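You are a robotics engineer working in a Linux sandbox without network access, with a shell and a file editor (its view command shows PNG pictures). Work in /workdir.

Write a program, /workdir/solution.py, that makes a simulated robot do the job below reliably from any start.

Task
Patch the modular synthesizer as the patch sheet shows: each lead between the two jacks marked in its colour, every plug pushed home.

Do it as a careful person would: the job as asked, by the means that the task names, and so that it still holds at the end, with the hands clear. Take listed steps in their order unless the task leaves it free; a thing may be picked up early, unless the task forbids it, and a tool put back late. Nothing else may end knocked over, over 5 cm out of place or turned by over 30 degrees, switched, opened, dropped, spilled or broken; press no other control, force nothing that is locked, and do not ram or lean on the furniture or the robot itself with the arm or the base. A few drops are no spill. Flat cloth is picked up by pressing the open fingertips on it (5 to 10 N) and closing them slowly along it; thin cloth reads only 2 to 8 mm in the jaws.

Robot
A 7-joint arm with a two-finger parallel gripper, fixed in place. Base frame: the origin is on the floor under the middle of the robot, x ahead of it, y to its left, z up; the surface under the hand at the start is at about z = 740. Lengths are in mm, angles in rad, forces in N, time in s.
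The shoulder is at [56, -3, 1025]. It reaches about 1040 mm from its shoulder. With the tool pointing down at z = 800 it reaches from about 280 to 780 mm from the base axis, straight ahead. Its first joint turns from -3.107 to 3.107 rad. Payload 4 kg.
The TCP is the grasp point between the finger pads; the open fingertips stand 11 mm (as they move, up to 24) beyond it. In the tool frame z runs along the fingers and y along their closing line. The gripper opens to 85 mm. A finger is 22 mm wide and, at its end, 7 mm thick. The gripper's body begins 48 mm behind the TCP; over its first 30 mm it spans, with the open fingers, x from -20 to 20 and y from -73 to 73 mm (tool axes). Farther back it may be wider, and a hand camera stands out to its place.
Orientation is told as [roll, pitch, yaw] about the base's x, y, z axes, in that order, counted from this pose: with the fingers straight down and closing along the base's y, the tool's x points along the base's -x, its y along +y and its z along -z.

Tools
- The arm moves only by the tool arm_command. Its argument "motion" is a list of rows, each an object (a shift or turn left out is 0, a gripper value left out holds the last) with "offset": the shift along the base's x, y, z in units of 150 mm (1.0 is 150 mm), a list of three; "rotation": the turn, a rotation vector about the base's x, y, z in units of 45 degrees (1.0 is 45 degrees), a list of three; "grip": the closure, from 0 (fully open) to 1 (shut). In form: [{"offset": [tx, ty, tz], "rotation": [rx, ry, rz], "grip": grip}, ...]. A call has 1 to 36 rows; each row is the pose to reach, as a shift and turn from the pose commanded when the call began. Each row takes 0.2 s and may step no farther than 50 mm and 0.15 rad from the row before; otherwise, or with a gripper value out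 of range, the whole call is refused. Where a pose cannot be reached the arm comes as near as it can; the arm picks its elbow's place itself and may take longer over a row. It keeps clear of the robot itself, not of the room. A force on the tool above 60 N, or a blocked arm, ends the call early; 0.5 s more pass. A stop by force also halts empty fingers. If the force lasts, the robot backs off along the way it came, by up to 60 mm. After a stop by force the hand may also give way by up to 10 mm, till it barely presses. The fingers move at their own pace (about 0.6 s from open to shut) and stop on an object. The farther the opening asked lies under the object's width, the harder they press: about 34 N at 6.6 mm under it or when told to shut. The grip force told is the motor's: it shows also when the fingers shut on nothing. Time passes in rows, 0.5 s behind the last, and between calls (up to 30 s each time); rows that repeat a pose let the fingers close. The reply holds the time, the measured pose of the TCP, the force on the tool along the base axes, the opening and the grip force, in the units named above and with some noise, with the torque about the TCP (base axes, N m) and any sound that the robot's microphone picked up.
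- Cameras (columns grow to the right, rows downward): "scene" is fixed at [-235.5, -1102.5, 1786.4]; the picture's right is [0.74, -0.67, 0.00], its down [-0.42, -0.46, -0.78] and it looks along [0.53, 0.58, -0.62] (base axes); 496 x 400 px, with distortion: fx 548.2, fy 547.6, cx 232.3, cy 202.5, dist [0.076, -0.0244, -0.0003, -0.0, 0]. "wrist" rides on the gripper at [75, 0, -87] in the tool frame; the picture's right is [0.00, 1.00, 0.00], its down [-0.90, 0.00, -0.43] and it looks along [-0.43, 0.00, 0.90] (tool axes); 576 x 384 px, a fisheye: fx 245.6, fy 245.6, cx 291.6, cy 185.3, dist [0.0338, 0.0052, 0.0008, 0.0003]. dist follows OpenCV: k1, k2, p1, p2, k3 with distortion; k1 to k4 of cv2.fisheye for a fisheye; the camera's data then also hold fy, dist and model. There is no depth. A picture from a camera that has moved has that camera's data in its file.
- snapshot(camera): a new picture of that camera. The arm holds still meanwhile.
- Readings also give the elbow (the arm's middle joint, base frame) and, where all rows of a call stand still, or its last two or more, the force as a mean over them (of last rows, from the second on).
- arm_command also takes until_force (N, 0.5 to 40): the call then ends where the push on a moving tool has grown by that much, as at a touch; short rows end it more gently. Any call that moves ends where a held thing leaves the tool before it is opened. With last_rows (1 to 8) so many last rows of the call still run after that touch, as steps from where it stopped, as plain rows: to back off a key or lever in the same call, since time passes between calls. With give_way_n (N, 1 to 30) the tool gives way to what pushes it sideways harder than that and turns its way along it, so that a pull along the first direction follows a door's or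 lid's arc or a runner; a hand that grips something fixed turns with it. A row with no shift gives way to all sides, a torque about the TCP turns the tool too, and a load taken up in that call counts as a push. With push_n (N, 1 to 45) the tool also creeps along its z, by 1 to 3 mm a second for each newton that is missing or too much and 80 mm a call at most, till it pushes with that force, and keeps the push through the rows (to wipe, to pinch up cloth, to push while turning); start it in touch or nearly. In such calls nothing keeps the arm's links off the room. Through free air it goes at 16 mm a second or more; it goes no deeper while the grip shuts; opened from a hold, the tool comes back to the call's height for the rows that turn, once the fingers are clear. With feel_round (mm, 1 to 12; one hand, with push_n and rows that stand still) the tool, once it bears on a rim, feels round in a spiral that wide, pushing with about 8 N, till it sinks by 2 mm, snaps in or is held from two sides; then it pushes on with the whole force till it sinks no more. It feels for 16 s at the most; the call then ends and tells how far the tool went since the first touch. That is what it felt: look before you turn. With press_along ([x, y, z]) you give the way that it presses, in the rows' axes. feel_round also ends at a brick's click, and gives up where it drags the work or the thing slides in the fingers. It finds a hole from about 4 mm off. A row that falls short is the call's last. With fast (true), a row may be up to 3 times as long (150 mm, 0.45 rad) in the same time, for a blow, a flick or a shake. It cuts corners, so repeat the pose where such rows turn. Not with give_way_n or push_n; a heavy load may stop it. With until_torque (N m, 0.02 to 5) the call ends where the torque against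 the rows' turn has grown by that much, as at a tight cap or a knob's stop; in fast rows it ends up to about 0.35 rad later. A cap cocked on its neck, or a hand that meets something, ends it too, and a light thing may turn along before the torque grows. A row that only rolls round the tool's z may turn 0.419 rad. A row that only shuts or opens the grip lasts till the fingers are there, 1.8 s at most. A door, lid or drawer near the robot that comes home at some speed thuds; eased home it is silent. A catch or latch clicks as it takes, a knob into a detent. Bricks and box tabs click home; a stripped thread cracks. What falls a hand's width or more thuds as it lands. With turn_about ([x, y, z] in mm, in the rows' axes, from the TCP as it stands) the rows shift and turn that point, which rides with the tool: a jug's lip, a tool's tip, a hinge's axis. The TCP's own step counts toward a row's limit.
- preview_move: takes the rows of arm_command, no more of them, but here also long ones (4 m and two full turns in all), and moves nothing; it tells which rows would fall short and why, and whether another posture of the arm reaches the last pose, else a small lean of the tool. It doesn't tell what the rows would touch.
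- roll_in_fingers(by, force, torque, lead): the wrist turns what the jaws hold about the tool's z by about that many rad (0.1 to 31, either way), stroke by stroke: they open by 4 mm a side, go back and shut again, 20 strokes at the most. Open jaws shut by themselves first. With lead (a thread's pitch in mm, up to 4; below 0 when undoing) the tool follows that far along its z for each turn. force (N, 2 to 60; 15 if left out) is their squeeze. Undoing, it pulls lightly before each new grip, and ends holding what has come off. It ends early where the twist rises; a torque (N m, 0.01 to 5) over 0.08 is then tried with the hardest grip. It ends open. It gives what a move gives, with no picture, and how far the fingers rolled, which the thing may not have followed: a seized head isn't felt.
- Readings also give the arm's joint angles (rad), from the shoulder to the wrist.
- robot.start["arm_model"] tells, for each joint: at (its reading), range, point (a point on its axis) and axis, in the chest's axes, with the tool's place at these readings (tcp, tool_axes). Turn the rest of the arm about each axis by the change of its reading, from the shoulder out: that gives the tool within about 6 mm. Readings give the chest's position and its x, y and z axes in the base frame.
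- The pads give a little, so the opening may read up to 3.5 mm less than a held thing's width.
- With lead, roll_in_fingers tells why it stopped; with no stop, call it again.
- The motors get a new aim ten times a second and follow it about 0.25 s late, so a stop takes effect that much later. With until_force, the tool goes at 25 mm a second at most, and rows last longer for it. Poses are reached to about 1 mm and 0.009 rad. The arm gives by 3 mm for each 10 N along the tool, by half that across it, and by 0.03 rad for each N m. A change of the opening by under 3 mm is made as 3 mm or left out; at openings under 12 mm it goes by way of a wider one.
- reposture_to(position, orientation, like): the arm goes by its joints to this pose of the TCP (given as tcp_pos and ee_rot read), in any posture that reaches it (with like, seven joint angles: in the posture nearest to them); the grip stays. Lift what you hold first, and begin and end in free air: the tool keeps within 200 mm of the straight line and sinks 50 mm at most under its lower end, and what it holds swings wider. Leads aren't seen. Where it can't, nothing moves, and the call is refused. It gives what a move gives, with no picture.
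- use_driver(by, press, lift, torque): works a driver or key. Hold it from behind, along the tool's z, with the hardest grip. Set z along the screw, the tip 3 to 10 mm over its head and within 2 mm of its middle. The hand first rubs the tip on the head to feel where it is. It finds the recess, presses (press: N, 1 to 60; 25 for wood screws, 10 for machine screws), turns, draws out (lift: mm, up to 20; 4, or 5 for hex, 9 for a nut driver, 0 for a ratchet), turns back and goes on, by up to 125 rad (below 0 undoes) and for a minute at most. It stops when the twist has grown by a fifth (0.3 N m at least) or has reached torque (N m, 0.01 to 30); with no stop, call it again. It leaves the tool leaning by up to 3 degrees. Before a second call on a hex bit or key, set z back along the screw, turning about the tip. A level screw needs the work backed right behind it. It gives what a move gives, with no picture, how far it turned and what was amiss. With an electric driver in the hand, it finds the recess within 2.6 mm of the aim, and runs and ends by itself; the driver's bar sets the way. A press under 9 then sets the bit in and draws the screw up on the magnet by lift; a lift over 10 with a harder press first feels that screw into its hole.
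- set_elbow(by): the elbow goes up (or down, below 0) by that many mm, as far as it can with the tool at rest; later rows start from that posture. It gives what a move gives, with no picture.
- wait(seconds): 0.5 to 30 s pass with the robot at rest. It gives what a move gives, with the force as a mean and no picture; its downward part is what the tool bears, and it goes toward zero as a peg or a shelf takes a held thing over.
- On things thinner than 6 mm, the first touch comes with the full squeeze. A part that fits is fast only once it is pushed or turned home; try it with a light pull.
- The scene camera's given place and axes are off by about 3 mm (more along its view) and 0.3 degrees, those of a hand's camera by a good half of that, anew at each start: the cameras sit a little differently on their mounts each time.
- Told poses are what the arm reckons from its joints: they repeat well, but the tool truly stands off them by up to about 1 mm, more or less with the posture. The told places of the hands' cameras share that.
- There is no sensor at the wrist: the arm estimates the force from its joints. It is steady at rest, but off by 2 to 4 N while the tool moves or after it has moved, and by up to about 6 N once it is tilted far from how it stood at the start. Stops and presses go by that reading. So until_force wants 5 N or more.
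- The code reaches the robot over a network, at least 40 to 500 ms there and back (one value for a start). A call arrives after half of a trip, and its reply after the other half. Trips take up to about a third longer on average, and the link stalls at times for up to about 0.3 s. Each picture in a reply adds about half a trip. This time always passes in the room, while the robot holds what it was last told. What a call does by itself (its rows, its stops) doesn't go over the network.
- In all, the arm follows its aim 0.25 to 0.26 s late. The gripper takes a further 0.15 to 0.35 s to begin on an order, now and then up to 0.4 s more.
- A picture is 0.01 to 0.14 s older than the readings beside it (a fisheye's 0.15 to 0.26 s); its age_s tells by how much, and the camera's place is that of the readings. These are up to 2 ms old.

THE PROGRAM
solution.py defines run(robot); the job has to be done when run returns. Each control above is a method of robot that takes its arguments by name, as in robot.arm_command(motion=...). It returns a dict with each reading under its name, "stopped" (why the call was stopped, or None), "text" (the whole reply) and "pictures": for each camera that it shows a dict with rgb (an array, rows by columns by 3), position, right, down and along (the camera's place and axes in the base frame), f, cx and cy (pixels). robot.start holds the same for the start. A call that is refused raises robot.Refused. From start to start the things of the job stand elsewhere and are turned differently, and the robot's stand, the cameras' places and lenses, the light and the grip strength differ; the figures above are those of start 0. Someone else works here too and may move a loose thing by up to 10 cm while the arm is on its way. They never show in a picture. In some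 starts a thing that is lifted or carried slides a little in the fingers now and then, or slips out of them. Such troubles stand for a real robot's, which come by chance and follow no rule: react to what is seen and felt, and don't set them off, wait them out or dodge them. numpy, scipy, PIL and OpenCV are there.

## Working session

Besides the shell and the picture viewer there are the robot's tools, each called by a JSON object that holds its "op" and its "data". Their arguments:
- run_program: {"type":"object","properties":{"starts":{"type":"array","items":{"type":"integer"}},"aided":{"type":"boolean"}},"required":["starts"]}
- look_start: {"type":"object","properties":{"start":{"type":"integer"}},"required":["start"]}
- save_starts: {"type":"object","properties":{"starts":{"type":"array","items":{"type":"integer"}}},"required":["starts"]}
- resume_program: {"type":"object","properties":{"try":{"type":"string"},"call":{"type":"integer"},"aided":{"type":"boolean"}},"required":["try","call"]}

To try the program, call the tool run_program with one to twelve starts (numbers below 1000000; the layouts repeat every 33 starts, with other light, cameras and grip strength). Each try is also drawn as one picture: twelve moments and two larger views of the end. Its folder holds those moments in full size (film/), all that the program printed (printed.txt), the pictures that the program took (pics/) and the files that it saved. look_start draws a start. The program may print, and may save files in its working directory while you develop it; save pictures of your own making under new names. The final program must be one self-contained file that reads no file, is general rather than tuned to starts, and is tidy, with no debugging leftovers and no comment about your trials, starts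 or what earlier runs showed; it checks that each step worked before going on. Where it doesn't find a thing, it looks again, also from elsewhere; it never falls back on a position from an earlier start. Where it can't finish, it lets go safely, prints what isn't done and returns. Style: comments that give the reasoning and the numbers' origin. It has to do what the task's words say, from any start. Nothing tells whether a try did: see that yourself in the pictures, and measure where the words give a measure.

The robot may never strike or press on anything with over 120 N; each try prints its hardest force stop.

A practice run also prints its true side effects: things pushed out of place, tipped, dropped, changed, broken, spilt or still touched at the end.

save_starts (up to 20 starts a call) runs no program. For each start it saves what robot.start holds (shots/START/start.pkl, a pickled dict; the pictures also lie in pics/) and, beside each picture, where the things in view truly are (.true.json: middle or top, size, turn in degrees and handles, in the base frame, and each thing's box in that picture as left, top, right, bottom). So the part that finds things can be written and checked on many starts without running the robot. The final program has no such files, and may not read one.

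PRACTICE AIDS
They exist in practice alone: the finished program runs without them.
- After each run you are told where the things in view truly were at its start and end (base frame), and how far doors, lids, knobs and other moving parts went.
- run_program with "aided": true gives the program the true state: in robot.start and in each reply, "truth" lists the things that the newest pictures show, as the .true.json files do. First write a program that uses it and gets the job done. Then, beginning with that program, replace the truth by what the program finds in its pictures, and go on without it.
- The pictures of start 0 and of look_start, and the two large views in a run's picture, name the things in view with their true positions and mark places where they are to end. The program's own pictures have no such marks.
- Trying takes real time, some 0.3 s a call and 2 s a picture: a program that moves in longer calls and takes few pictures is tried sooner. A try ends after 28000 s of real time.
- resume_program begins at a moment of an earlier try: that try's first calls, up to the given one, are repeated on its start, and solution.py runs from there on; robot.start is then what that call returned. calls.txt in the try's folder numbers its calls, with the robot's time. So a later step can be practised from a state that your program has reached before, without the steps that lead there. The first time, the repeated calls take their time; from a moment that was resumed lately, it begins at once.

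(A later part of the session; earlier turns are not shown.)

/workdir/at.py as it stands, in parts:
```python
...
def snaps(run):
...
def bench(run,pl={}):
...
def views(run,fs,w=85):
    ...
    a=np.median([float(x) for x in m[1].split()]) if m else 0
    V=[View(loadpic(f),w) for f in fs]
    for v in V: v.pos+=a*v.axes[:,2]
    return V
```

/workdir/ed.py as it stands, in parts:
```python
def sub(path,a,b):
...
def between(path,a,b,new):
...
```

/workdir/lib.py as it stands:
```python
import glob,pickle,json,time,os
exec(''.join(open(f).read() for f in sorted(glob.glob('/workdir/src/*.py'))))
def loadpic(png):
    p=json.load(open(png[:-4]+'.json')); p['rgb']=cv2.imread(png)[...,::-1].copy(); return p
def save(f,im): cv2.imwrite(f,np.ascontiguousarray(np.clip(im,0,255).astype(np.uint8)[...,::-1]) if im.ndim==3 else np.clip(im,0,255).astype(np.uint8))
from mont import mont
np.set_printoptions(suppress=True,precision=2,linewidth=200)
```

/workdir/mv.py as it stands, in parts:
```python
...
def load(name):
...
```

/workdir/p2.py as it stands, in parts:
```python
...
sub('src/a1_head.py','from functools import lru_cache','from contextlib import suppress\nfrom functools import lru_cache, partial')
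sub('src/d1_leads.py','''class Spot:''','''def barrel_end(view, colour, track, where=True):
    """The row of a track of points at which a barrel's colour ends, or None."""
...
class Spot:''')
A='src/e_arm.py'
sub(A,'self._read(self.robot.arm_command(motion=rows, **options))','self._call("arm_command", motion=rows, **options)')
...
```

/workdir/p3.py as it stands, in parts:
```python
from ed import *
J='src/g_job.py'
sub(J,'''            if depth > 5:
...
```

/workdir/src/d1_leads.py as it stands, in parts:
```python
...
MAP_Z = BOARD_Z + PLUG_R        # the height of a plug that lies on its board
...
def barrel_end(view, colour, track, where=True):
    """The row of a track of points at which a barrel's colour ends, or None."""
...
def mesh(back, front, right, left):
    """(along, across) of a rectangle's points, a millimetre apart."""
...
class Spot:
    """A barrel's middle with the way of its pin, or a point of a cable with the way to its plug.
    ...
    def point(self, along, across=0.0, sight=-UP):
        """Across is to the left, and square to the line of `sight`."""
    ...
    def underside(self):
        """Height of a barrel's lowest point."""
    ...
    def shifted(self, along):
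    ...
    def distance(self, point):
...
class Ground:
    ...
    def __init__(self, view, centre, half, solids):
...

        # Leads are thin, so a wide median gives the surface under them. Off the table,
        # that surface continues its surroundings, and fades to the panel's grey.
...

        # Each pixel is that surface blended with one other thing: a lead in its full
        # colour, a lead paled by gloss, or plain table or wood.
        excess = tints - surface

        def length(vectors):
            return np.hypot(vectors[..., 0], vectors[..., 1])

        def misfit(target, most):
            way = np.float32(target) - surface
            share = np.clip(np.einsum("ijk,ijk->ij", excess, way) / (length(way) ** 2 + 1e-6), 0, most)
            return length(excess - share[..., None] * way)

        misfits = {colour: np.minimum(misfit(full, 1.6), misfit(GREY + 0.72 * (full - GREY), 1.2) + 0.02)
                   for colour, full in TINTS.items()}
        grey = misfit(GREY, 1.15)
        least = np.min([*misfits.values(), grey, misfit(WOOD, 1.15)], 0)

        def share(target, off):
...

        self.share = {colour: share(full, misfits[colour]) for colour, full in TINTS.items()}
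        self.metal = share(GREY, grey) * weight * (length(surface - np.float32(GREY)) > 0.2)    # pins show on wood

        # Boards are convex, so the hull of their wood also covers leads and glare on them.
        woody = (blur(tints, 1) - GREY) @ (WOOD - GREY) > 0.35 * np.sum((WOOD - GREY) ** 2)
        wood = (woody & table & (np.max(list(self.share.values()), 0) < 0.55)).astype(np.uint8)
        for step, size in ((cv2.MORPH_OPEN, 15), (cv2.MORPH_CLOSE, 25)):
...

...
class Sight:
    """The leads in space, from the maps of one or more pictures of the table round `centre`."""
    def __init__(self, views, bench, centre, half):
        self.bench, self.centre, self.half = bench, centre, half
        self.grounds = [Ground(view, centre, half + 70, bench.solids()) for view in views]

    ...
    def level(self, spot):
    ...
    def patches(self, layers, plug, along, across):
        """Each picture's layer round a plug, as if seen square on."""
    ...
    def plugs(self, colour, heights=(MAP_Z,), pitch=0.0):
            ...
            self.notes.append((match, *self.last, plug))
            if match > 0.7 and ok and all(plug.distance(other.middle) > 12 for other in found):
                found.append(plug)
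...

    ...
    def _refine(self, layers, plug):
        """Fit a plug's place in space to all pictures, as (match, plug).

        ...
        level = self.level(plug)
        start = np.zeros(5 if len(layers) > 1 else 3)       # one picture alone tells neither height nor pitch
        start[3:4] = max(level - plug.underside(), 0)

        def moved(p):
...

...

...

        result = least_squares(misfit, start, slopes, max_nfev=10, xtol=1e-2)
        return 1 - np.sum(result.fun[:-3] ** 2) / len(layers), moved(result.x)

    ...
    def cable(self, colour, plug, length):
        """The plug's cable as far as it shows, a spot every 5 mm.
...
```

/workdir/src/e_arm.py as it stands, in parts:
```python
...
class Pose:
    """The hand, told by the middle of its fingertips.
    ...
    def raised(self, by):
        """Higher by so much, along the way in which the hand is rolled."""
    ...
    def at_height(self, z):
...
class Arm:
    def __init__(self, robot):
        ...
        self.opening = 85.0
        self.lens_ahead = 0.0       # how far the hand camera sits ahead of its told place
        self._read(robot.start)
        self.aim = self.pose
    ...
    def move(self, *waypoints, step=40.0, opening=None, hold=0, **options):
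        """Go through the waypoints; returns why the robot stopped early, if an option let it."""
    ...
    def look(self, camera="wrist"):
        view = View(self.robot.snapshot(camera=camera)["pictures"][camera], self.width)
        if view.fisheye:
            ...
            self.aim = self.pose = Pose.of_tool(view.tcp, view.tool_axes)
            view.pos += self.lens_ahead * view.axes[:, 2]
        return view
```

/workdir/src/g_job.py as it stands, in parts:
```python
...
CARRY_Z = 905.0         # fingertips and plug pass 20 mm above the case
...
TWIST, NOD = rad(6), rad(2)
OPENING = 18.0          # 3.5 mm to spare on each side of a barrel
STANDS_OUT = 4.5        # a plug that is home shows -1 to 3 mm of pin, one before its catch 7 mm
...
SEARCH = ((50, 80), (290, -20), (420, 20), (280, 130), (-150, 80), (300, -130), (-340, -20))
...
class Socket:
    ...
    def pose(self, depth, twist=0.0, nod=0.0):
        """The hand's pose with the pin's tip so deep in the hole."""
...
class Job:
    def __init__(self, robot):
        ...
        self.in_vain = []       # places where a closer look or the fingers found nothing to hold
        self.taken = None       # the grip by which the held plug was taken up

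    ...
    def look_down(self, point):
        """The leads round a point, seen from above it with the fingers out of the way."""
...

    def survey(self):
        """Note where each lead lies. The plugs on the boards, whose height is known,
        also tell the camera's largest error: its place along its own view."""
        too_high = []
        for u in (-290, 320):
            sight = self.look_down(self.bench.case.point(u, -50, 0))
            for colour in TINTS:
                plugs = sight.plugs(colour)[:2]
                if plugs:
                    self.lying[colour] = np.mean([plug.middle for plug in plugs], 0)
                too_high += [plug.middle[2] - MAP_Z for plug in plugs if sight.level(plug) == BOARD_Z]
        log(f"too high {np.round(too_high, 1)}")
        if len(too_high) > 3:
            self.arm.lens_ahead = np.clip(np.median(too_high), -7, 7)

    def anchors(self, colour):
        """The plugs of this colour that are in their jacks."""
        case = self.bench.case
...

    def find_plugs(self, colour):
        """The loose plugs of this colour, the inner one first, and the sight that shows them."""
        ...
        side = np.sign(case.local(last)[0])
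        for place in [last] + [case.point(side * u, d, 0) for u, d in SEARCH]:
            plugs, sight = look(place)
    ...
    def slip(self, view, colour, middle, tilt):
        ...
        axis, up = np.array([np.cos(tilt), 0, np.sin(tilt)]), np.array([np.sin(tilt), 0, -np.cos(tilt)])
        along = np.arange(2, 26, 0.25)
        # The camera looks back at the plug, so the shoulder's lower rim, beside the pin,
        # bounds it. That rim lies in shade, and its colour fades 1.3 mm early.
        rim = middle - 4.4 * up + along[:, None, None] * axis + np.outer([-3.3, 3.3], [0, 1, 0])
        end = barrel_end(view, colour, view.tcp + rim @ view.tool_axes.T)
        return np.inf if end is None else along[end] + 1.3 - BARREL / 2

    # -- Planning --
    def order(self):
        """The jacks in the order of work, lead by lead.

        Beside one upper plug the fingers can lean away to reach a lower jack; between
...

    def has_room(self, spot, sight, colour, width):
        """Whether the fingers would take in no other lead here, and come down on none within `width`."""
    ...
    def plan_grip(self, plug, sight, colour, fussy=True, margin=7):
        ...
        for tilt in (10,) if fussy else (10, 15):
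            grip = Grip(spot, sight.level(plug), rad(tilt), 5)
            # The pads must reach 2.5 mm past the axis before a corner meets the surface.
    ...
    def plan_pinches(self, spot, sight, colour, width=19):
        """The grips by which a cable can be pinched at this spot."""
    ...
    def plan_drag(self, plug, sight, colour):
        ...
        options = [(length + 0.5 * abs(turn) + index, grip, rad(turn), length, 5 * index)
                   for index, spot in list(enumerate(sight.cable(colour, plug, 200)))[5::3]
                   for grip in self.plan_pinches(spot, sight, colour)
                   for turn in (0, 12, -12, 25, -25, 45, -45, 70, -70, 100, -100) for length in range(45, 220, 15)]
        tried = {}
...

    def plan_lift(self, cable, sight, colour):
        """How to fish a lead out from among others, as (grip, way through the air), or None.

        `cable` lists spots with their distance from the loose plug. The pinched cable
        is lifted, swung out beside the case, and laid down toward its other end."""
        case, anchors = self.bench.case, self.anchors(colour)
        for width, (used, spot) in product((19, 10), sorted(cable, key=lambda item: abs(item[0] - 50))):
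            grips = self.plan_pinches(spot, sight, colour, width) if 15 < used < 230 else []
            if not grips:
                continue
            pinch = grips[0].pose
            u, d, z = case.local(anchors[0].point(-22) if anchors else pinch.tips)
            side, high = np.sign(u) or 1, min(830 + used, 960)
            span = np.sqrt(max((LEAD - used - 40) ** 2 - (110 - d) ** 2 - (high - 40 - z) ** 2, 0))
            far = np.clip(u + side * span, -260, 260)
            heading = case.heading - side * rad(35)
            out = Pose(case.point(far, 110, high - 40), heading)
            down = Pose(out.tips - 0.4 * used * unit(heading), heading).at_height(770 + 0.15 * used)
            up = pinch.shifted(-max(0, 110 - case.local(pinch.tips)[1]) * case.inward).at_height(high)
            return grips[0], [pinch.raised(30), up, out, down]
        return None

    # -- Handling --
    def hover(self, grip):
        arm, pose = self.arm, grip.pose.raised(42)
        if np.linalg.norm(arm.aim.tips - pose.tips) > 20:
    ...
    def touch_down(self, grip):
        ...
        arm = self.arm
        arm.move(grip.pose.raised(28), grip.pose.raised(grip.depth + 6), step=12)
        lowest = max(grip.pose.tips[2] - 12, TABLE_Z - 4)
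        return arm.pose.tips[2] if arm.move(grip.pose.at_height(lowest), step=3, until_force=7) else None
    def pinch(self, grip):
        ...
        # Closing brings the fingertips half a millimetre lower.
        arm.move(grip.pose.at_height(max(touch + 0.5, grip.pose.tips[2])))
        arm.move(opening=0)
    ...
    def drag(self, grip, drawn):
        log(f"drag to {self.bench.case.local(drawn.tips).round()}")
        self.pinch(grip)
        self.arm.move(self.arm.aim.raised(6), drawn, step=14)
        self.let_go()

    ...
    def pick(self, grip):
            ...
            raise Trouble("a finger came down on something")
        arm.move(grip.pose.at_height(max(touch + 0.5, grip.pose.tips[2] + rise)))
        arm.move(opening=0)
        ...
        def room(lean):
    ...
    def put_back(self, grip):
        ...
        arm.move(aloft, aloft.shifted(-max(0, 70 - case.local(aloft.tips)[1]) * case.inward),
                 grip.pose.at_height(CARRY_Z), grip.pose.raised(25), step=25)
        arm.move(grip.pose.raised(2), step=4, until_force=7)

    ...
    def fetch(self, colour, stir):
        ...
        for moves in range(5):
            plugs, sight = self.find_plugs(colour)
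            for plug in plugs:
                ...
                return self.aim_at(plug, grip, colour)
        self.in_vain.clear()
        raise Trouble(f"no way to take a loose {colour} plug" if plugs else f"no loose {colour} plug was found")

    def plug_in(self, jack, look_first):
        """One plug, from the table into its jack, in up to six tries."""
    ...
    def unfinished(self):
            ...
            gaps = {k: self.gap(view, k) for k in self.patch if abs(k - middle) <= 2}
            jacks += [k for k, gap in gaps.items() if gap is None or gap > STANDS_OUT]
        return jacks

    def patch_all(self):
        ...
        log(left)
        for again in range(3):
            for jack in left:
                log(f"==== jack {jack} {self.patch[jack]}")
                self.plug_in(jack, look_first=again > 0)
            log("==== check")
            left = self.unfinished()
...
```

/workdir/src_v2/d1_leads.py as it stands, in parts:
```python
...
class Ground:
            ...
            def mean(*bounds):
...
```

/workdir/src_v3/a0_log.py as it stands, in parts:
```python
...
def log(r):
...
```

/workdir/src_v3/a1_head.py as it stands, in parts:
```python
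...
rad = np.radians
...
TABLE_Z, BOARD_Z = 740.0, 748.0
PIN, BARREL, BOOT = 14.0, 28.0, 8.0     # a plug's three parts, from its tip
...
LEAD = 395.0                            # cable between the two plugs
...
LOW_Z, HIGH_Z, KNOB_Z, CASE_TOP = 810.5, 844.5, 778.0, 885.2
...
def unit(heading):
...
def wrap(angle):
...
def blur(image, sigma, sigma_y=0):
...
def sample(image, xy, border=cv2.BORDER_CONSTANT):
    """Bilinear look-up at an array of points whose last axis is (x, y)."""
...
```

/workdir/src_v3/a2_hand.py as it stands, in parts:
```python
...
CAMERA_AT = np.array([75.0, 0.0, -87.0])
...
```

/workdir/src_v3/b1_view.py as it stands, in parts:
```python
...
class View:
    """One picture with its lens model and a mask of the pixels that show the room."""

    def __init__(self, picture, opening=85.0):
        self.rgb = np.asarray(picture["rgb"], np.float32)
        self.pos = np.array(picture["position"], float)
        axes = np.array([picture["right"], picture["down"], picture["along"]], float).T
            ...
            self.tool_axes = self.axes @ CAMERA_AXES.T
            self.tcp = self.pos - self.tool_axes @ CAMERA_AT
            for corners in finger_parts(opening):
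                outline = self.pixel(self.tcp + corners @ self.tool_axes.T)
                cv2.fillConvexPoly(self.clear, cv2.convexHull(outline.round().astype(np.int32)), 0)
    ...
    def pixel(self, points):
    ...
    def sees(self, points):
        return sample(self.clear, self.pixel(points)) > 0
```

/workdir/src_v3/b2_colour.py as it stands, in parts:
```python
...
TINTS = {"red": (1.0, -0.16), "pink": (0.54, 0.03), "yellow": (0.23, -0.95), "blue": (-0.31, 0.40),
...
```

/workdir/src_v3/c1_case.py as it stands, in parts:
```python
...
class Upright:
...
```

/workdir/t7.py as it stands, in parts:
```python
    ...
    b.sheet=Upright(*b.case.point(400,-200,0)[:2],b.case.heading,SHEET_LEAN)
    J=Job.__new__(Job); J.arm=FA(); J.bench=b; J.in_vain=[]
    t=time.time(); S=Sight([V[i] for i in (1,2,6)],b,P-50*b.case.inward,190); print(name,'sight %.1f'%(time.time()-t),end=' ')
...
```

View /workdir/v/a.png

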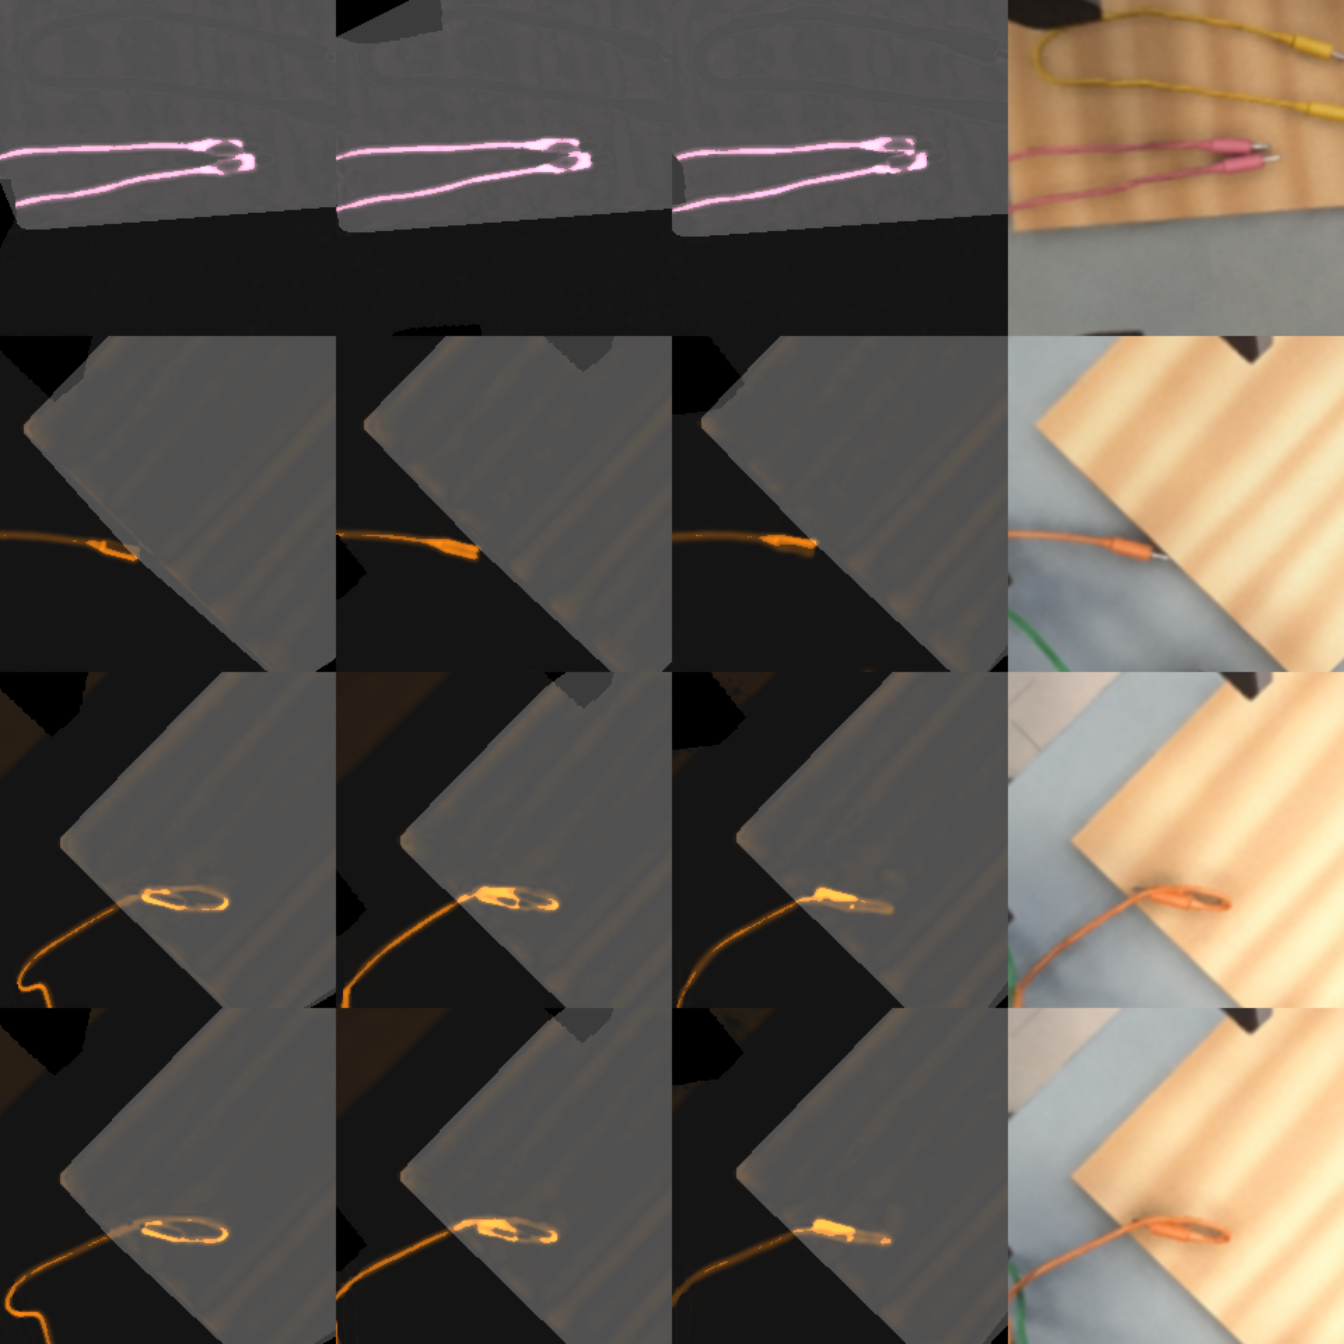

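```bash
cd /workdir && python3 - <<'E'
from ed import *
between('src/d1_leads.py','        # Leads are thin, so a wide median','        # Each pixel is that surface','''        def length(vectors):
            return np.hypot(vectors[..., 0], vectors[..., 1])

        # Leads are thin, so a wide median gives the surface under them. Under strong colours
        # and off the table, that surface continues its surroundings, and fades to the panel's grey.
        woodiness = (tints - GREY) @ (WOOD - GREY) / np.sum((WOOD - GREY) ** 2)
        plain = table & (length(tints - GREY - np.clip(woodiness, -0.3, 1.6)[..., None] * (WOOD - GREY)) < 0.2)
        weight = plain.astype(np.float32)
        around = (blur(tints * weight[..., None], 6) + 1e-4 * GREY) / (blur(weight, 6)[..., None] + 1e-4)
        filled = np.clip(128.5 + 100 * np.where(plain[..., None], tints, around), 0, 255).astype(np.uint8)
        surface = np.dstack([cv2.medianBlur(filled[..., i].copy(), 31) for i in (0, 1)]).astype(np.float32) / 100 - 1.28

''')
sub('src/d1_leads.py','''        excess = tints - surface

        def length(vectors):
            return np.hypot(vectors[..., 0], vectors[..., 1])
''','''        excess = tints - surface
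''')
sub('src/d1_leads.py','''        woody = (blur(tints, 1) - GREY) @ (WOOD - GREY) > 0.35 * np.sum((WOOD - GREY) ** 2)
        wood = (woody & table & (np.max(list(self.share.values()), 0) < 0.55)).astype(np.uint8)''','''        wood = ((blur(woodiness, 1) > 0.35) & table & (np.max(list(self.share.values()), 0) < 0.55)).astype(np.uint8)''')
sub('src/d1_leads.py','self.metal = share(GREY, grey) * weight *','self.metal = share(GREY, grey) * table *')
E
python3 t9.py pair edge back hook | cut -c1-250; python3 t4.py '((1,2,6),)' 2>&1 | grep -v arch35 | cut -c1-170
python3 - <<'E'
from mv import *
ims=[]
for n in ('board64','board45','bright','left35'):
    V,b,P,cols=load(n); S=Sight([V[i] for i in (1,2,6)],b,P,190)
    row=[]
    for g in S.grounds:
        im=g.rgb[...,::-1].astype(np.uint8).copy()
        cv2.drawContours(im,cv2.findContours(g.board.astype(np.uint8),0,2)[0],-1,(255,0,0),1); row.append(im[60:460,60:460])
    ims.append(np.vstack(row))
cv2.imwrite('v/b.png',cv2.resize(np.hstack(ims),None,fx=.8,fy=.8))
E
```

```text
pair [ 0.87  0.74  0.06  3.01  0.81 -0.01] [-313.  254.  754.] h167 p-6 | [ 0.84  0.71  0.07  4.03  1.16 -0.03] [-346.  252.  751.] h176 p-1 | [ 0.7   0.83  0.07 13.28  3.    0.03] [-332.   57.  755.] h-4 p-1 | [ 0.62  0.88  0.81  3.32  0.76 -0.6 ] [
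edge [ 0.93  0.6   0.85  3.11  1.16 -0.48] [ 76. 198. 755.] h109 p2 | [ 0.9   0.55  0.86  2.88  0.93 -0.42] [ 55. 203. 757.] h103 p2 | *[0.84 0.59 0.05 8.28 2.31 0.39] [194. 100. 748.] h-34 p3 | [0.76 0.51 0.93 1.9  0.73 0.08] [ 63. 203. 766.] h107 p
back *[ 0.85  0.57  0.05  7.73  2.68 -0.02] [179. 127. 746.] h-155 p0 | [ 0.63  0.17  0.19  1.68  1.74 -0.  ] [423. 219. 753.] h-97 p15 | [ 0.58  0.52  0.76  2.45  0.86 -0.27] [ 33. 120. 745.] h-127 p-0 | [ 0.55  0.51  0.28  2.63  1.13 -0.03] [ 19. 1
hook [0.65 0.17 0.56 0.91 0.76 0.02] [351. 216. 756.] h91 p-2 | [ 0.62  0.18  0.15  1.67  1.43 -0.  ] [423. 219. 754.] h-97 p13 | [ 0.57  0.17  0.03  1.15  1.28 -0.  ] [386. 210. 784.] h-93 p2 | [ 0.55  0.52  0.04  2.01  0.95 -0.  ] [ 44.  91. 787.] 
near green (1, 2, 6) 1.4s *[ 0.99  0.73  0.07 10.07  2.63  0.01] [ 78.5  31.  744.9] h11 p-2.7 | [0.67 0.63 0.88 3.15 0.92 0.02] [151.  202.7 745.9] h-136 p-11.6 | [0.67 
board64 blue (1, 2, 6) 1.7s *[ 0.99  0.63  0.27  9.32  2.8  -0.17] [325.2 -58.9 752.8] h-3 p-2.5 | *[ 0.99  0.63  0.17  9.15  2.84 -0.16] [295.2 -59.8 752.7] h-3 p-2.0 | 
board64 purple (1, 2, 6) 1.5s *[ 0.99  0.69  0.15  9.89  2.83 -0.01] [383.1 -55.8 752.5] h-3 p-2.5 | *[ 0.99  0.73  0.14  9.78  2.66 -0.03] [353.2 -57.4 752.5] h-3 p-1.5 
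board64 orange (1, 2, 6) 1.6s *[ 0.96  0.71 -0.01  7.01  2.19  0.48] [411.1 -54.5 751.8] h-3 p-2.9 | *[0.96 0.67 0.09 7.3  2.49 0.52] [441.1 -52.8 751.6] h-4 p-2.4 | [0.7
pitch purple (1, 2, 6) 1.3s *[ 0.98  0.69  0.08  9.97  2.77 -0.06] [265.7 125.8 759.5] h-78 p3.2 | [ 0.78  0.68  0.83  3.53  1.01 -0.53] [194.2 148.  751.5] h-68 p13.1 | 
board45 orange (1, 2, 6) 1.6s *[0.93 0.56 0.1  5.6  2.37 0.46] [437.8 -47.7 754.6] h-6 p-0.9 | *[ 0.82  0.58  0.01  4.3   1.75 -0.13] [405.  -49.8 758.9] h0 p-10.8 | [0.7
thicket orange (1, 2, 6) 1.4s [0.64 0.68 0.53 4.25 1.19 0.09] [-15.4  50.6 762.7] h23 p14.5 | [0.47 0.72 0.62 3.31 1.18 0.12] [ 78.1 136.8 786.2] h-128 p0.5 | [ 0.46  0.7
bright orange (1, 2, 6) 1.7s *[0.9  0.53 0.12 3.14 1.42 0.51] [418.  -35.3 753.3] h5 p-3.6 | [ 0.89  0.54  0.92  3.05  1.23 -0.52] [387.7  64.4 749.7] h-5 p-0.4 | [ 0.71 
left35 red (1, 2, 6) 1.6s *[ 0.97  0.67 -0.    9.56  3.07  0.42] [-228.4  -25.9  752.6] h-3 p-2.0 | *[ 0.97  0.69 -0.02  8.73  2.72  0.57] [-258.4  -27.7  752.2] h-4 p-2.
left35 yellow (1, 2, 6) 1.5s *[ 0.94  0.67 -0.02  7.22  2.03  0.58] [-316.5  -31.   752. ] h-4 p-2.2 | *[ 0.94  0.69 -0.02  7.2   1.88  0.61] [-286.4  -29.4  751.8] h-4 p
left35 pink (1, 2, 6) 1.3s *[0.93 0.71 0.1  9.25 2.22 0.05] [-344.3  -33.1  752.5] h-4 p-1.7 | *[0.88 0.72 0.12 8.98 2.18 0.  ] [-376.2  -34.6  750.1] h0 p1.6 | [ 0.84  0
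```

View /workdir/v/b.png

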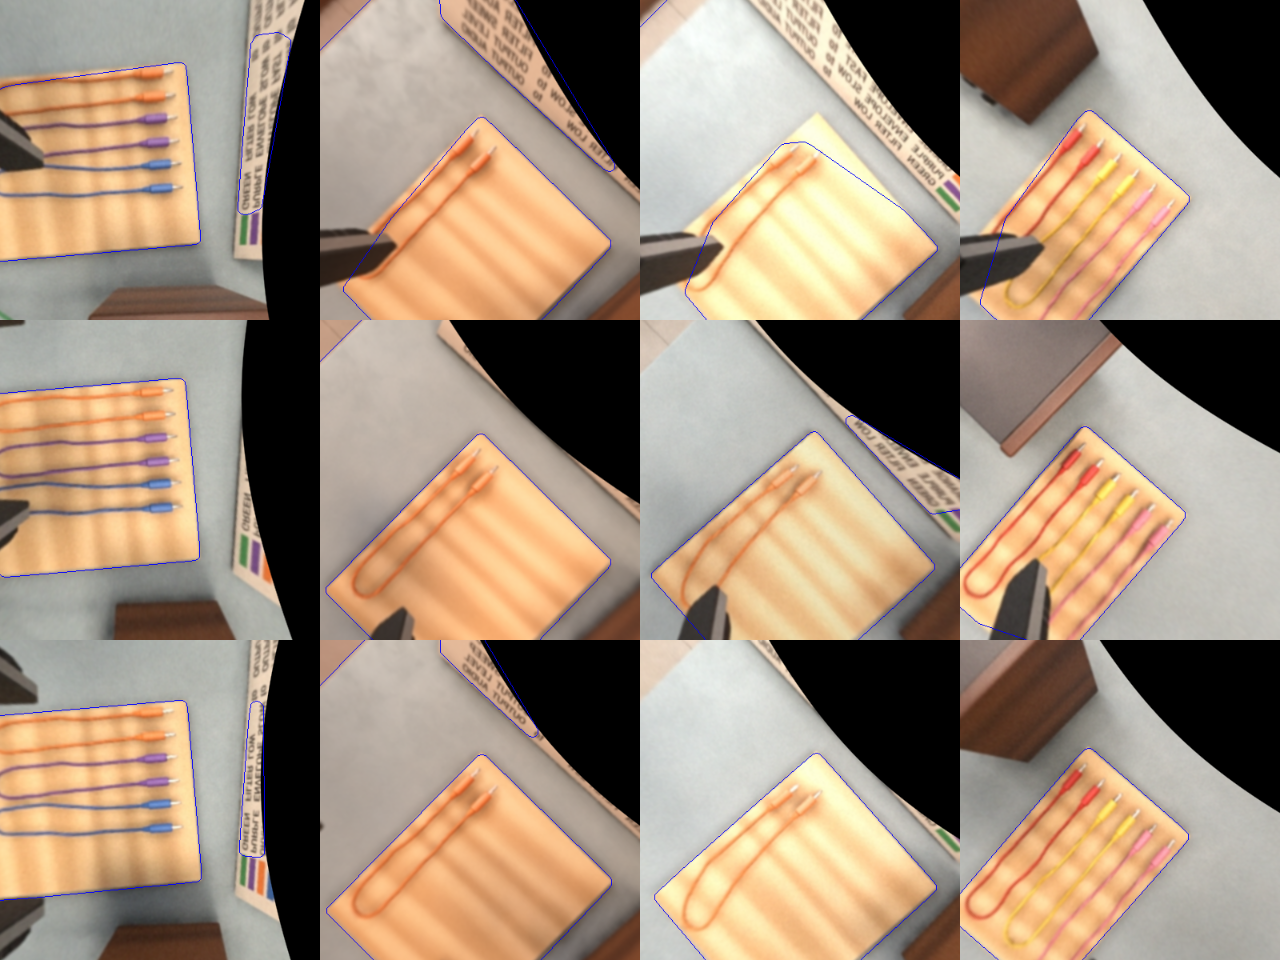

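```bash
cd /workdir && python3 - <<'E'
from ed import *
# camera calibration
sub('src/b1_view.py','''    """One picture with its lens model and a mask of the pixels that show the room."""

    def __init__(self, picture, opening=85.0):''','''    """One picture with its lens model and a mask of the pixels that show the room.

    `mount` is how far the hand camera sits off its told place, in its own axes."""

    def __init__(self, picture, opening=85.0, mount=(0, 0, 0)):''')
sub('src/b1_view.py','''            self.tcp = self.pos - self.tool_axes @ CAMERA_AT
''','''            self.tcp = self.pos - self.tool_axes @ CAMERA_AT
            self.pos += self.axes @ mount
''')
sub('src/b1_view.py','''        return sample(self.clear, self.pixel(points)) > 0

''','''        return sample(self.clear, self.pixel(points)) > 0


def fingers_off_centre(views):
    """How far to the right the middle between the wide open fingers shows.

    The hand is symmetric, and a median over several pictures blurs all else."""
    view, grey = views[0], np.median([view.grey for view in views], 0)
    y, z = np.meshgrid(np.arange(30, 65, 0.25), np.arange(-14.0, 9))    # round a fingertip's front face

    def likeness(shift):
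        faces = (np.dstack([np.full_like(y, 11), shift + side * y, z]) for side in (-1, 1))
        left, right = (np.gradient(blur(sample(grey, view.pixel(view.tcp + face @ view.tool_axes.T)), 2), axis=1)
                       for face in faces)
        return np.corrcoef(left.ravel(), right.ravel())[0, 1]

    return max(np.arange(-6, 6.1, 0.25), key=likeness)

''')
sub('src/e_arm.py',"        self.lens_ahead = 0.0       # how far the hand camera sits ahead of its told place\n","        self.mount = np.zeros(3)\n")
sub('src/e_arm.py',"            view.pos += self.lens_ahead * view.axes[:, 2]\n","")
sub('src/e_arm.py',"[camera], self.width)","[camera], self.width, self.mount)")
sub('src/d1_leads.py',"self.bench, self.centre, self.half = bench, centre, half","self.views, self.bench, self.centre, self.half = views, bench, centre, half")
between('src/g_job.py','    def survey(self):','    def anchors(','''    def survey(self):
        """Note where each lead lies, and how the hand camera sits: the known height of the
        plugs on the boards tells its error along its view, the fingers that to the side."""
        too_high, views = [], []
        for u in (-290, 320):
            sight = self.look_down(self.bench.case.point(u, -50, 0))
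            views += sight.views
            for colour in TINTS:
                plugs = sight.plugs(colour)[:2]
                if plugs:
                    self.lying[colour] = np.mean([plug.middle for plug in plugs], 0)
                too_high += [plug.middle[2] - MAP_Z for plug in plugs if sight.level(plug) == BOARD_Z]
        ahead = np.clip(np.median(too_high), -7, 7) if len(too_high) > 3 else 0.0
        self.arm.mount = np.array([-fingers_off_centre(views), 0, ahead])
        log(f"mount {self.arm.mount.round(1)} of {len(too_high)}")

''')
between('src/g_job.py','        along = np.arange(2, 26, 0.25)','    # -- Planning','''        along = np.arange(2, 26, 0.25)
        # The camera looks back at the shoulder. Its colour ends at the pin's root, where the pin may
        # mirror it, and 1.3 mm early at its shaded lower rim, where a cable behind may prolong it.
        slips = []
        for height, aside, early in ((2, 0.7, 0), (-4.4, 3.3, 1.3)):
            track = middle + height * up + along[:, None, None] * axis + np.outer([-aside, aside], [0, 1, 0])
            end = barrel_end(view, colour, view.tcp + track @ view.tool_axes.T)
            slips.append(np.inf if end is None else along[end] + early - BARREL / 2)
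        return min(slips, key=abs)

''')
# detector
sub('src/d1_leads.py','''        start = np.zeros(5 if len(layers) > 1 else 3)       # one picture alone tells neither height nor pitch
        start[3:4] = max(level - plug.underside(), 0)
''','')
sub('src/d1_leads.py','''        result = least_squares(misfit, start, slopes, max_nfev=10, xtol=1e-2)
''','''        # One picture alone tells neither height nor pitch. With more, a second fit starts from the surface.
        solve = partial(least_squares, misfit, jac=slopes, max_nfev=10, xtol=1e-2)
        result = solve(np.zeros(5 if len(layers) > 1 else 3))
        if len(layers) > 1:
            flat = solve([0, 0, 0, level - plug.underside(), 0])
            result = min(result, flat, key=lambda fit: fit.cost)
''')
sub('src/d1_leads.py','''            if match > 0.7 and ok and all(plug.distance(other.middle) > 12 for other in found):''','''            # A plug in the open matches at over 0.8; a near neighbour or a cable across it costs up to 0.2.
            if match > (0.7 if found else 0.6) and ok and all(plug.distance(other.middle) > 12 for other in found):''')
# grips
sub('src/g_job.py','rad(tilt), 5)','rad(tilt), 9)')
sub('src/g_job.py','arm, pose = self.arm, grip.pose.raised(42)','arm, pose = self.arm, grip.pose.raised(grip.depth + 37)')
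sub('src/g_job.py','arm.move(grip.pose.raised(28), grip.pose.raised(grip.depth + 6), step=12)','arm.move(grip.pose.raised(grip.depth + 23), grip.pose.raised(grip.depth + 6), step=12)')
sub('src/g_job.py','lowest = max(grip.pose.tips[2] - 12, TABLE_Z - 4)','lowest = max(grip.pose.tips[2] - 9, TABLE_Z - 4)')
sub('src/g_job.py','arm.move(grip.pose.at_height(max(touch + 0.5, grip.pose.tips[2] + rise)))','arm.move(grip.pose.at_height(max(touch + 0.5, grip.pose.tips[2])))')
sub('src/g_job.py','''grip.pose.at_height(CARRY_Z), grip.pose.raised(25), step=25)
        arm.move(grip.pose.raised(2), step=4, until_force=7)''','''grip.pose.at_height(CARRY_Z), grip.pose.raised(30), step=25)
        arm.move(grip.pose.raised(6), step=4, until_force=7)''')
sub('src/g_job.py','''list(enumerate(sight.cable(colour, plug, 200)))[5::3]
''','''list(enumerate(sight.cable(colour, plug, 200)))[5::3]
                   if spot.middle[2] < MAP_Z + 20       # pulling an arch down would kink it
''')
between('src/g_job.py','    def plan_lift(','    # -- Handling','''    def plan_lift(self, cable, sight, colour):
        """How to fish a lead out from among others, as (grip, way through the air), or None.

        `cable` lists spots with their distance from the loose plug. The pinched cable is lifted
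        until its plug clears the others, swung out beside the case, and laid down backward."""
        case, anchors = self.bench.case, self.anchors(colour)
        wanted, swing = ((50, 35), (110, 80), (30, 0))[self.lifts % 3]      # never twice the same way
        for width, (used, spot) in product((19, 10), sorted(cable, key=lambda item: abs(item[0] - wanted))):
            grips = self.plan_pinches(spot, sight, colour, width) if 15 < used < 230 else []
            if not grips:
                continue
            pinch = grips[0].pose
            u, d, z = case.local(anchors[0].point(-22) if anchors else pinch.tips)
            side, hang, slack = np.sign(u) or 1, used + BOOT + BARREL + PIN, LEAD - used - 35
            high, heading = min(HIGH_Z + hang, z + 0.8 * slack, 1000), case.heading - side * rad(swing)
            way = [pinch.raised(30), pinch.shifted(-max(0, 90 - case.local(pinch.tips)[1]) * case.inward).at_height(high)]
            for height in (high, min(BOARD_Z + hang, high)):
                span = np.sqrt(max(slack ** 2 - (90 - d) ** 2 - (height - z) ** 2, 0))
                way.append(Pose(case.point(np.clip(u + side * span, -290, 290), 90, height), heading))
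            return grips[0], way + [way[-1].shifted(-min(0.7 * hang, 100) * unit(heading)).at_height(765 + 0.1 * used)]
        return None

''')
sub('src/g_job.py','''        self.pinch(grip)
        self.lying[colour] = way[-2].tips
''','''        self.lifts += 1
        self.pinch(grip)
        self.lying[colour] = way[-2].tips
''')
sub('src/g_job.py','''        self.taken = None       # the grip''','''        self.lifts = 0          # how often the lead in work has been fished out
        self.taken = None       # the grip''')
sub('src/g_job.py','''        self.in_vain.clear()
        for failures in range(6):
            try:''','''        self.in_vain, self.lifts = [], 0
        for failures in range(6):
            if self.arm.reply["t"] > PATIENCE:
                return
            try:''')
sub('src/g_job.py','''OPENING = 18.0 ''','''PATIENCE = 4000.0       # seconds; the whole job takes about a quarter of this
OPENING = 18.0 ''')
sub('src/g_job.py','''    def find_plugs(self, colour):''','''    def find_plugs(self, colour, search):''')
sub('src/g_job.py','for u, d in SEARCH]:','for u, d in SEARCH if search]:')
sub('src/g_job.py','plugs, sight = self.find_plugs(colour)','plugs, sight = self.find_plugs(colour, search=moves == 0)')
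sub('src/g_job.py','''        for again in range(3):
            for jack in left:
                log(f"==== jack {jack} {self.patch[jack]}")
                self.plug_in(jack, look_first=again > 0)
''','''        for again in range(4):
            for jack in left:
                if again == 3 or not self.hems_in(jack):
                    log(f"==== jack {jack} {self.patch[jack]}")
                    self.plug_in(jack, look_first=again > 0)
''')
sub('src/g_job.py','''    def has_room(''','''    def hems_in(self, jack):
        """Whether a plug in this jack would leave a lower jack that still wants one between two upper plugs."""
        waiting = set(self.patch) - set(self.bench.plugged)
        return jack % 2 and any(jack + step in waiting and jack + 2 * step in self.bench.plugged for step in (-1, 1))

    def has_room(''')
sub('src/g_job.py','''            jacks += [k for k, gap in gaps.items() if gap is None or gap > STANDS_OUT]
        return jacks''','''            jacks += [k for k, gap in gaps.items() if gap is None or gap > STANDS_OUT]
        return [k for k in self.order() if k in jacks]''')
E
sed -i "s/J.in_vain=\[\]/J.in_vain=[]; J.lifts=0/" t7.py
python3 - <<'E'
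from ed import *
sub('at.py','''    V=[View(loadpic(f),w) for f in fs]
    for v in V: v.pos+=a*v.axes[:,2]
    return V''','''    mount=[0,0,a]
    m=re.search(r'mount \\[(.*?)\\]',open(run+'/log.txt').read())
    if m: mount=[float(x) for x in m[1].split()]
    return [View(loadpic(f),w,mount) for f in fs]''')
E
./mk.sh; python3 names.py; python3 t9.py pair edge | cut -c1-330; python3 t4.py '((1,2,6),)' board45 bright left35 thicket arch35 2>&1 | cut -c1-170; python3 t7.py near thicket | cut -c1-300; python3 - <<'E'
from at import *
for r in sorted(glob.glob('runs/022*')):
    print(r, fingers_off_centre([View(loadpic(f)) for _,_,f in snaps(r)[2:8]]))
E
```

```text
unused LOG
unused run
long [7, 8, 1236]
pair [ 0.89  0.74  0.77  3.82  1.03 -0.54] [-314.  251.  749.] h164 p9 | [ 0.84  0.73  0.06  3.76  1.08 -0.03] [-345.  253.  752.] h177 p-4 | *[ 0.7   0.83  0.07 13.3   2.99  0.03] [-332.   57.  754.] h-4 p-1 | [ 0.62  0.86  0.85  3.25  0.75 -0.6 ] [-325.  116.  778.] h180 p-7
edge [ 0.93  0.6   0.84  3.11  1.15 -0.48] [ 77. 198. 755.] h109 p1 | [ 0.93  0.51  0.97  3.02  1.03 -0.46] [ 63. 203. 754.] h108 p9 | [ 0.89  0.58  0.97  3.1   0.93 -0.54] [144. 158. 754.] h132 p-8 | *[0.84 0.59 0.05 8.29 2.31 0.39] [194. 100. 748.] h-34 p3
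board45 orange (1, 2, 6) 2.6s *[0.93 0.56 0.1  5.6  2.38 0.46] [437.8 -47.7 754.6] h-6 p-0.9 | *[ 0.82  0.58  0.01  4.3   1.75 -0.13] [405.  -49.8 758.9] h0 p-10.8 | [0.7
bright orange (1, 2, 6) 2.4s *[0.9  0.53 0.12 3.14 1.42 0.51] [418.  -35.3 753.3] h5 p-3.6 | [ 0.9   0.54  0.92  3.05  1.22 -0.52] [387.7  64.  749.6] h-5 p-0.4 | [ 0.71 
left35 red (1, 2, 6) 2.3s *[ 0.97  0.67 -0.    9.56  3.07  0.42] [-228.4  -25.9  752.5] h-3 p-2.0 | *[ 0.97  0.69 -0.02  8.73  2.72  0.57] [-258.4  -27.7  752.2] h-4 p-2.
left35 yellow (1, 2, 6) 2.2s *[ 0.94  0.67 -0.02  7.22  2.03  0.58] [-316.5  -31.   752. ] h-4 p-2.2 | *[ 0.94  0.69 -0.02  7.19  1.88  0.61] [-286.4  -29.4  751.8] h-4 p
left35 pink (1, 2, 6) 1.9s *[0.93 0.71 0.1  9.25 2.22 0.05] [-344.3  -33.1  752.5] h-4 p-1.7 | *[0.88 0.72 0.12 8.98 2.18 0.  ] [-376.2  -34.6  750.1] h0 p1.6 | [ 0.85  0
thicket orange (1, 2, 6) 2.3s [0.64 0.68 0.53 4.25 1.19 0.09] [-15.4  50.6 762.7] h23 p14.5 | [0.47 0.72 0.62 3.31 1.18 0.12] [ 78.1 136.8 786.2] h-128 p0.5 | [ 0.46  0.7
arch35 green (1, 2, 6) 0.9s [ 0.65  0.81  0.29  2.92  0.88 -0.25] [124.1  83.6 791.5] h-19 p-14.5 | [ 0.61  0.91  0.29  3.57  0.58 -0.09] [ 97.4 101.4 789.5] h19 p-15.6
arch35 blue (1, 2, 6) 1.3s [0.68 0.78 0.77 3.71 0.95 0.02] [  5.4 183.6 748.9] h-175 p20.7 | *[ 0.63  0.4   0.55  2.54  1.9  -0.14] [ 22.7  98.9 776. ] h-33 p-9.6 | [ 0.6
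arch35 purple (1, 2, 6) 1.7s [ 0.61  0.74  0.49  0.86  0.22 -0.54] [-11.5 125.1 751.8] h88 p26.7 | [ 0.53  0.72  0.78  3.02  1.08 -0.38] [ 57.7 104.4 781.2] h118 p-4.0 | 
near sight 1.1 tops 0.9
   green [78.0, 31.0, 746.0] p0 grip None 0.0s drag ([88.0, 75.0, 742.0], [108.0, 147.0, 754.0], [96.0, 104.0, 754.0]) 0.3s lift [[94.0, 99.0, 762.0], [94.0, 99.0, 944.0], [290.0, 90.0, 944.0], [290.0, 90.0, 848.0], [250.0, 147.0, 770.0]] 0.1s 41
thicket sight 1.1 tops 1.1
   orange [-16.0, 50.0, 761.0] p20 grip None 0.0s drag None 0.1s lift [[79.0, 142.0, 804.0], [79.0, 142.0, 1000.0], [239.0, 90.0, 1000.0], [286.0, 90.0, 918.0], [229.0, 172.0, 777.0]] 0.2s 41
runs/022_start110 -0.75
runs/022_start115 0.5
runs/022_start131 0.75
runs/022_start148 -2.75
runs/022_start152 1.5
runs/022_start78 0.0
```

```bash
cd /workdir && python3 - <<'E'
from mv import *
V,b,P,cols=load('board45'); b.sheet=Upright(*b.case.point(400,-150,0)[:2],b.case.heading,SHEET_LEAN)
S=Sight([V[i] for i in (1,2,6)],b,P,190); c='orange'
F=S.plugs(c,np.arange(744,790,3.))
for m in S.notes: print(np.round(m[:-1],2),b.case.local(m[-1].middle).round(1),round(np.degrees(wrap(m[-1].heading-b.case.heading))),round(np.degrees(m[-1].pitch)))
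layers=[g.share[c]-g.metal for g in S.grounds]
p=Spot(b.case.point(407.7,-50,755),b.case.heading-rad(6))
m,q=S._refine(layers,p); print(m,b.case.local(q.middle),np.degrees(q.pitch))
A=S.patches(layers,p,*mesh(-45,40,-45,20)); B=S.patches([g.rgb for g in S.grounds],p,*mesh(-45,40,-45,20))
im=np.vstack([np.hstack([np.dstack([128+127*a]*3) for a in A]),np.hstack(list(B))])
save('v/a.png',cv2.resize(im,None,fx=5,fy=5))
E
```

```text
[0.93 0.56 0.1  5.6  2.38 0.46] [437.8 -47.7 754.6] -6 -1
[0.93 0.56 0.09 5.61 2.38 0.46] [437.8 -47.7 754.6] -6 -1
[0.91 0.55 0.1  5.37 2.36 0.34] [437.3 -48.1 752.3] -5 4
[ 0.85  0.56  0.16  5.37  2.34 -0.16] [435.3 -47.4 756.5] 0 -6
[ 0.82  0.58  0.01  4.3   1.75 -0.13] [405.  -49.8 758.9] 0 -11
[ 0.82  0.59  0.    4.92  2.05 -0.1 ] [405.5 -50.2 755.9] -1 -4
[0.77 0.59 0.76 3.34 1.23 0.07] [426.1 142.1 752.5] 169 -2
[0.68 0.58 0.6  3.06 1.14 0.02] [393.1 137.9 756.3] -177 -9
0.9212001318766898 [407.74 -49.96 754.92] -1.1911900078139284
```

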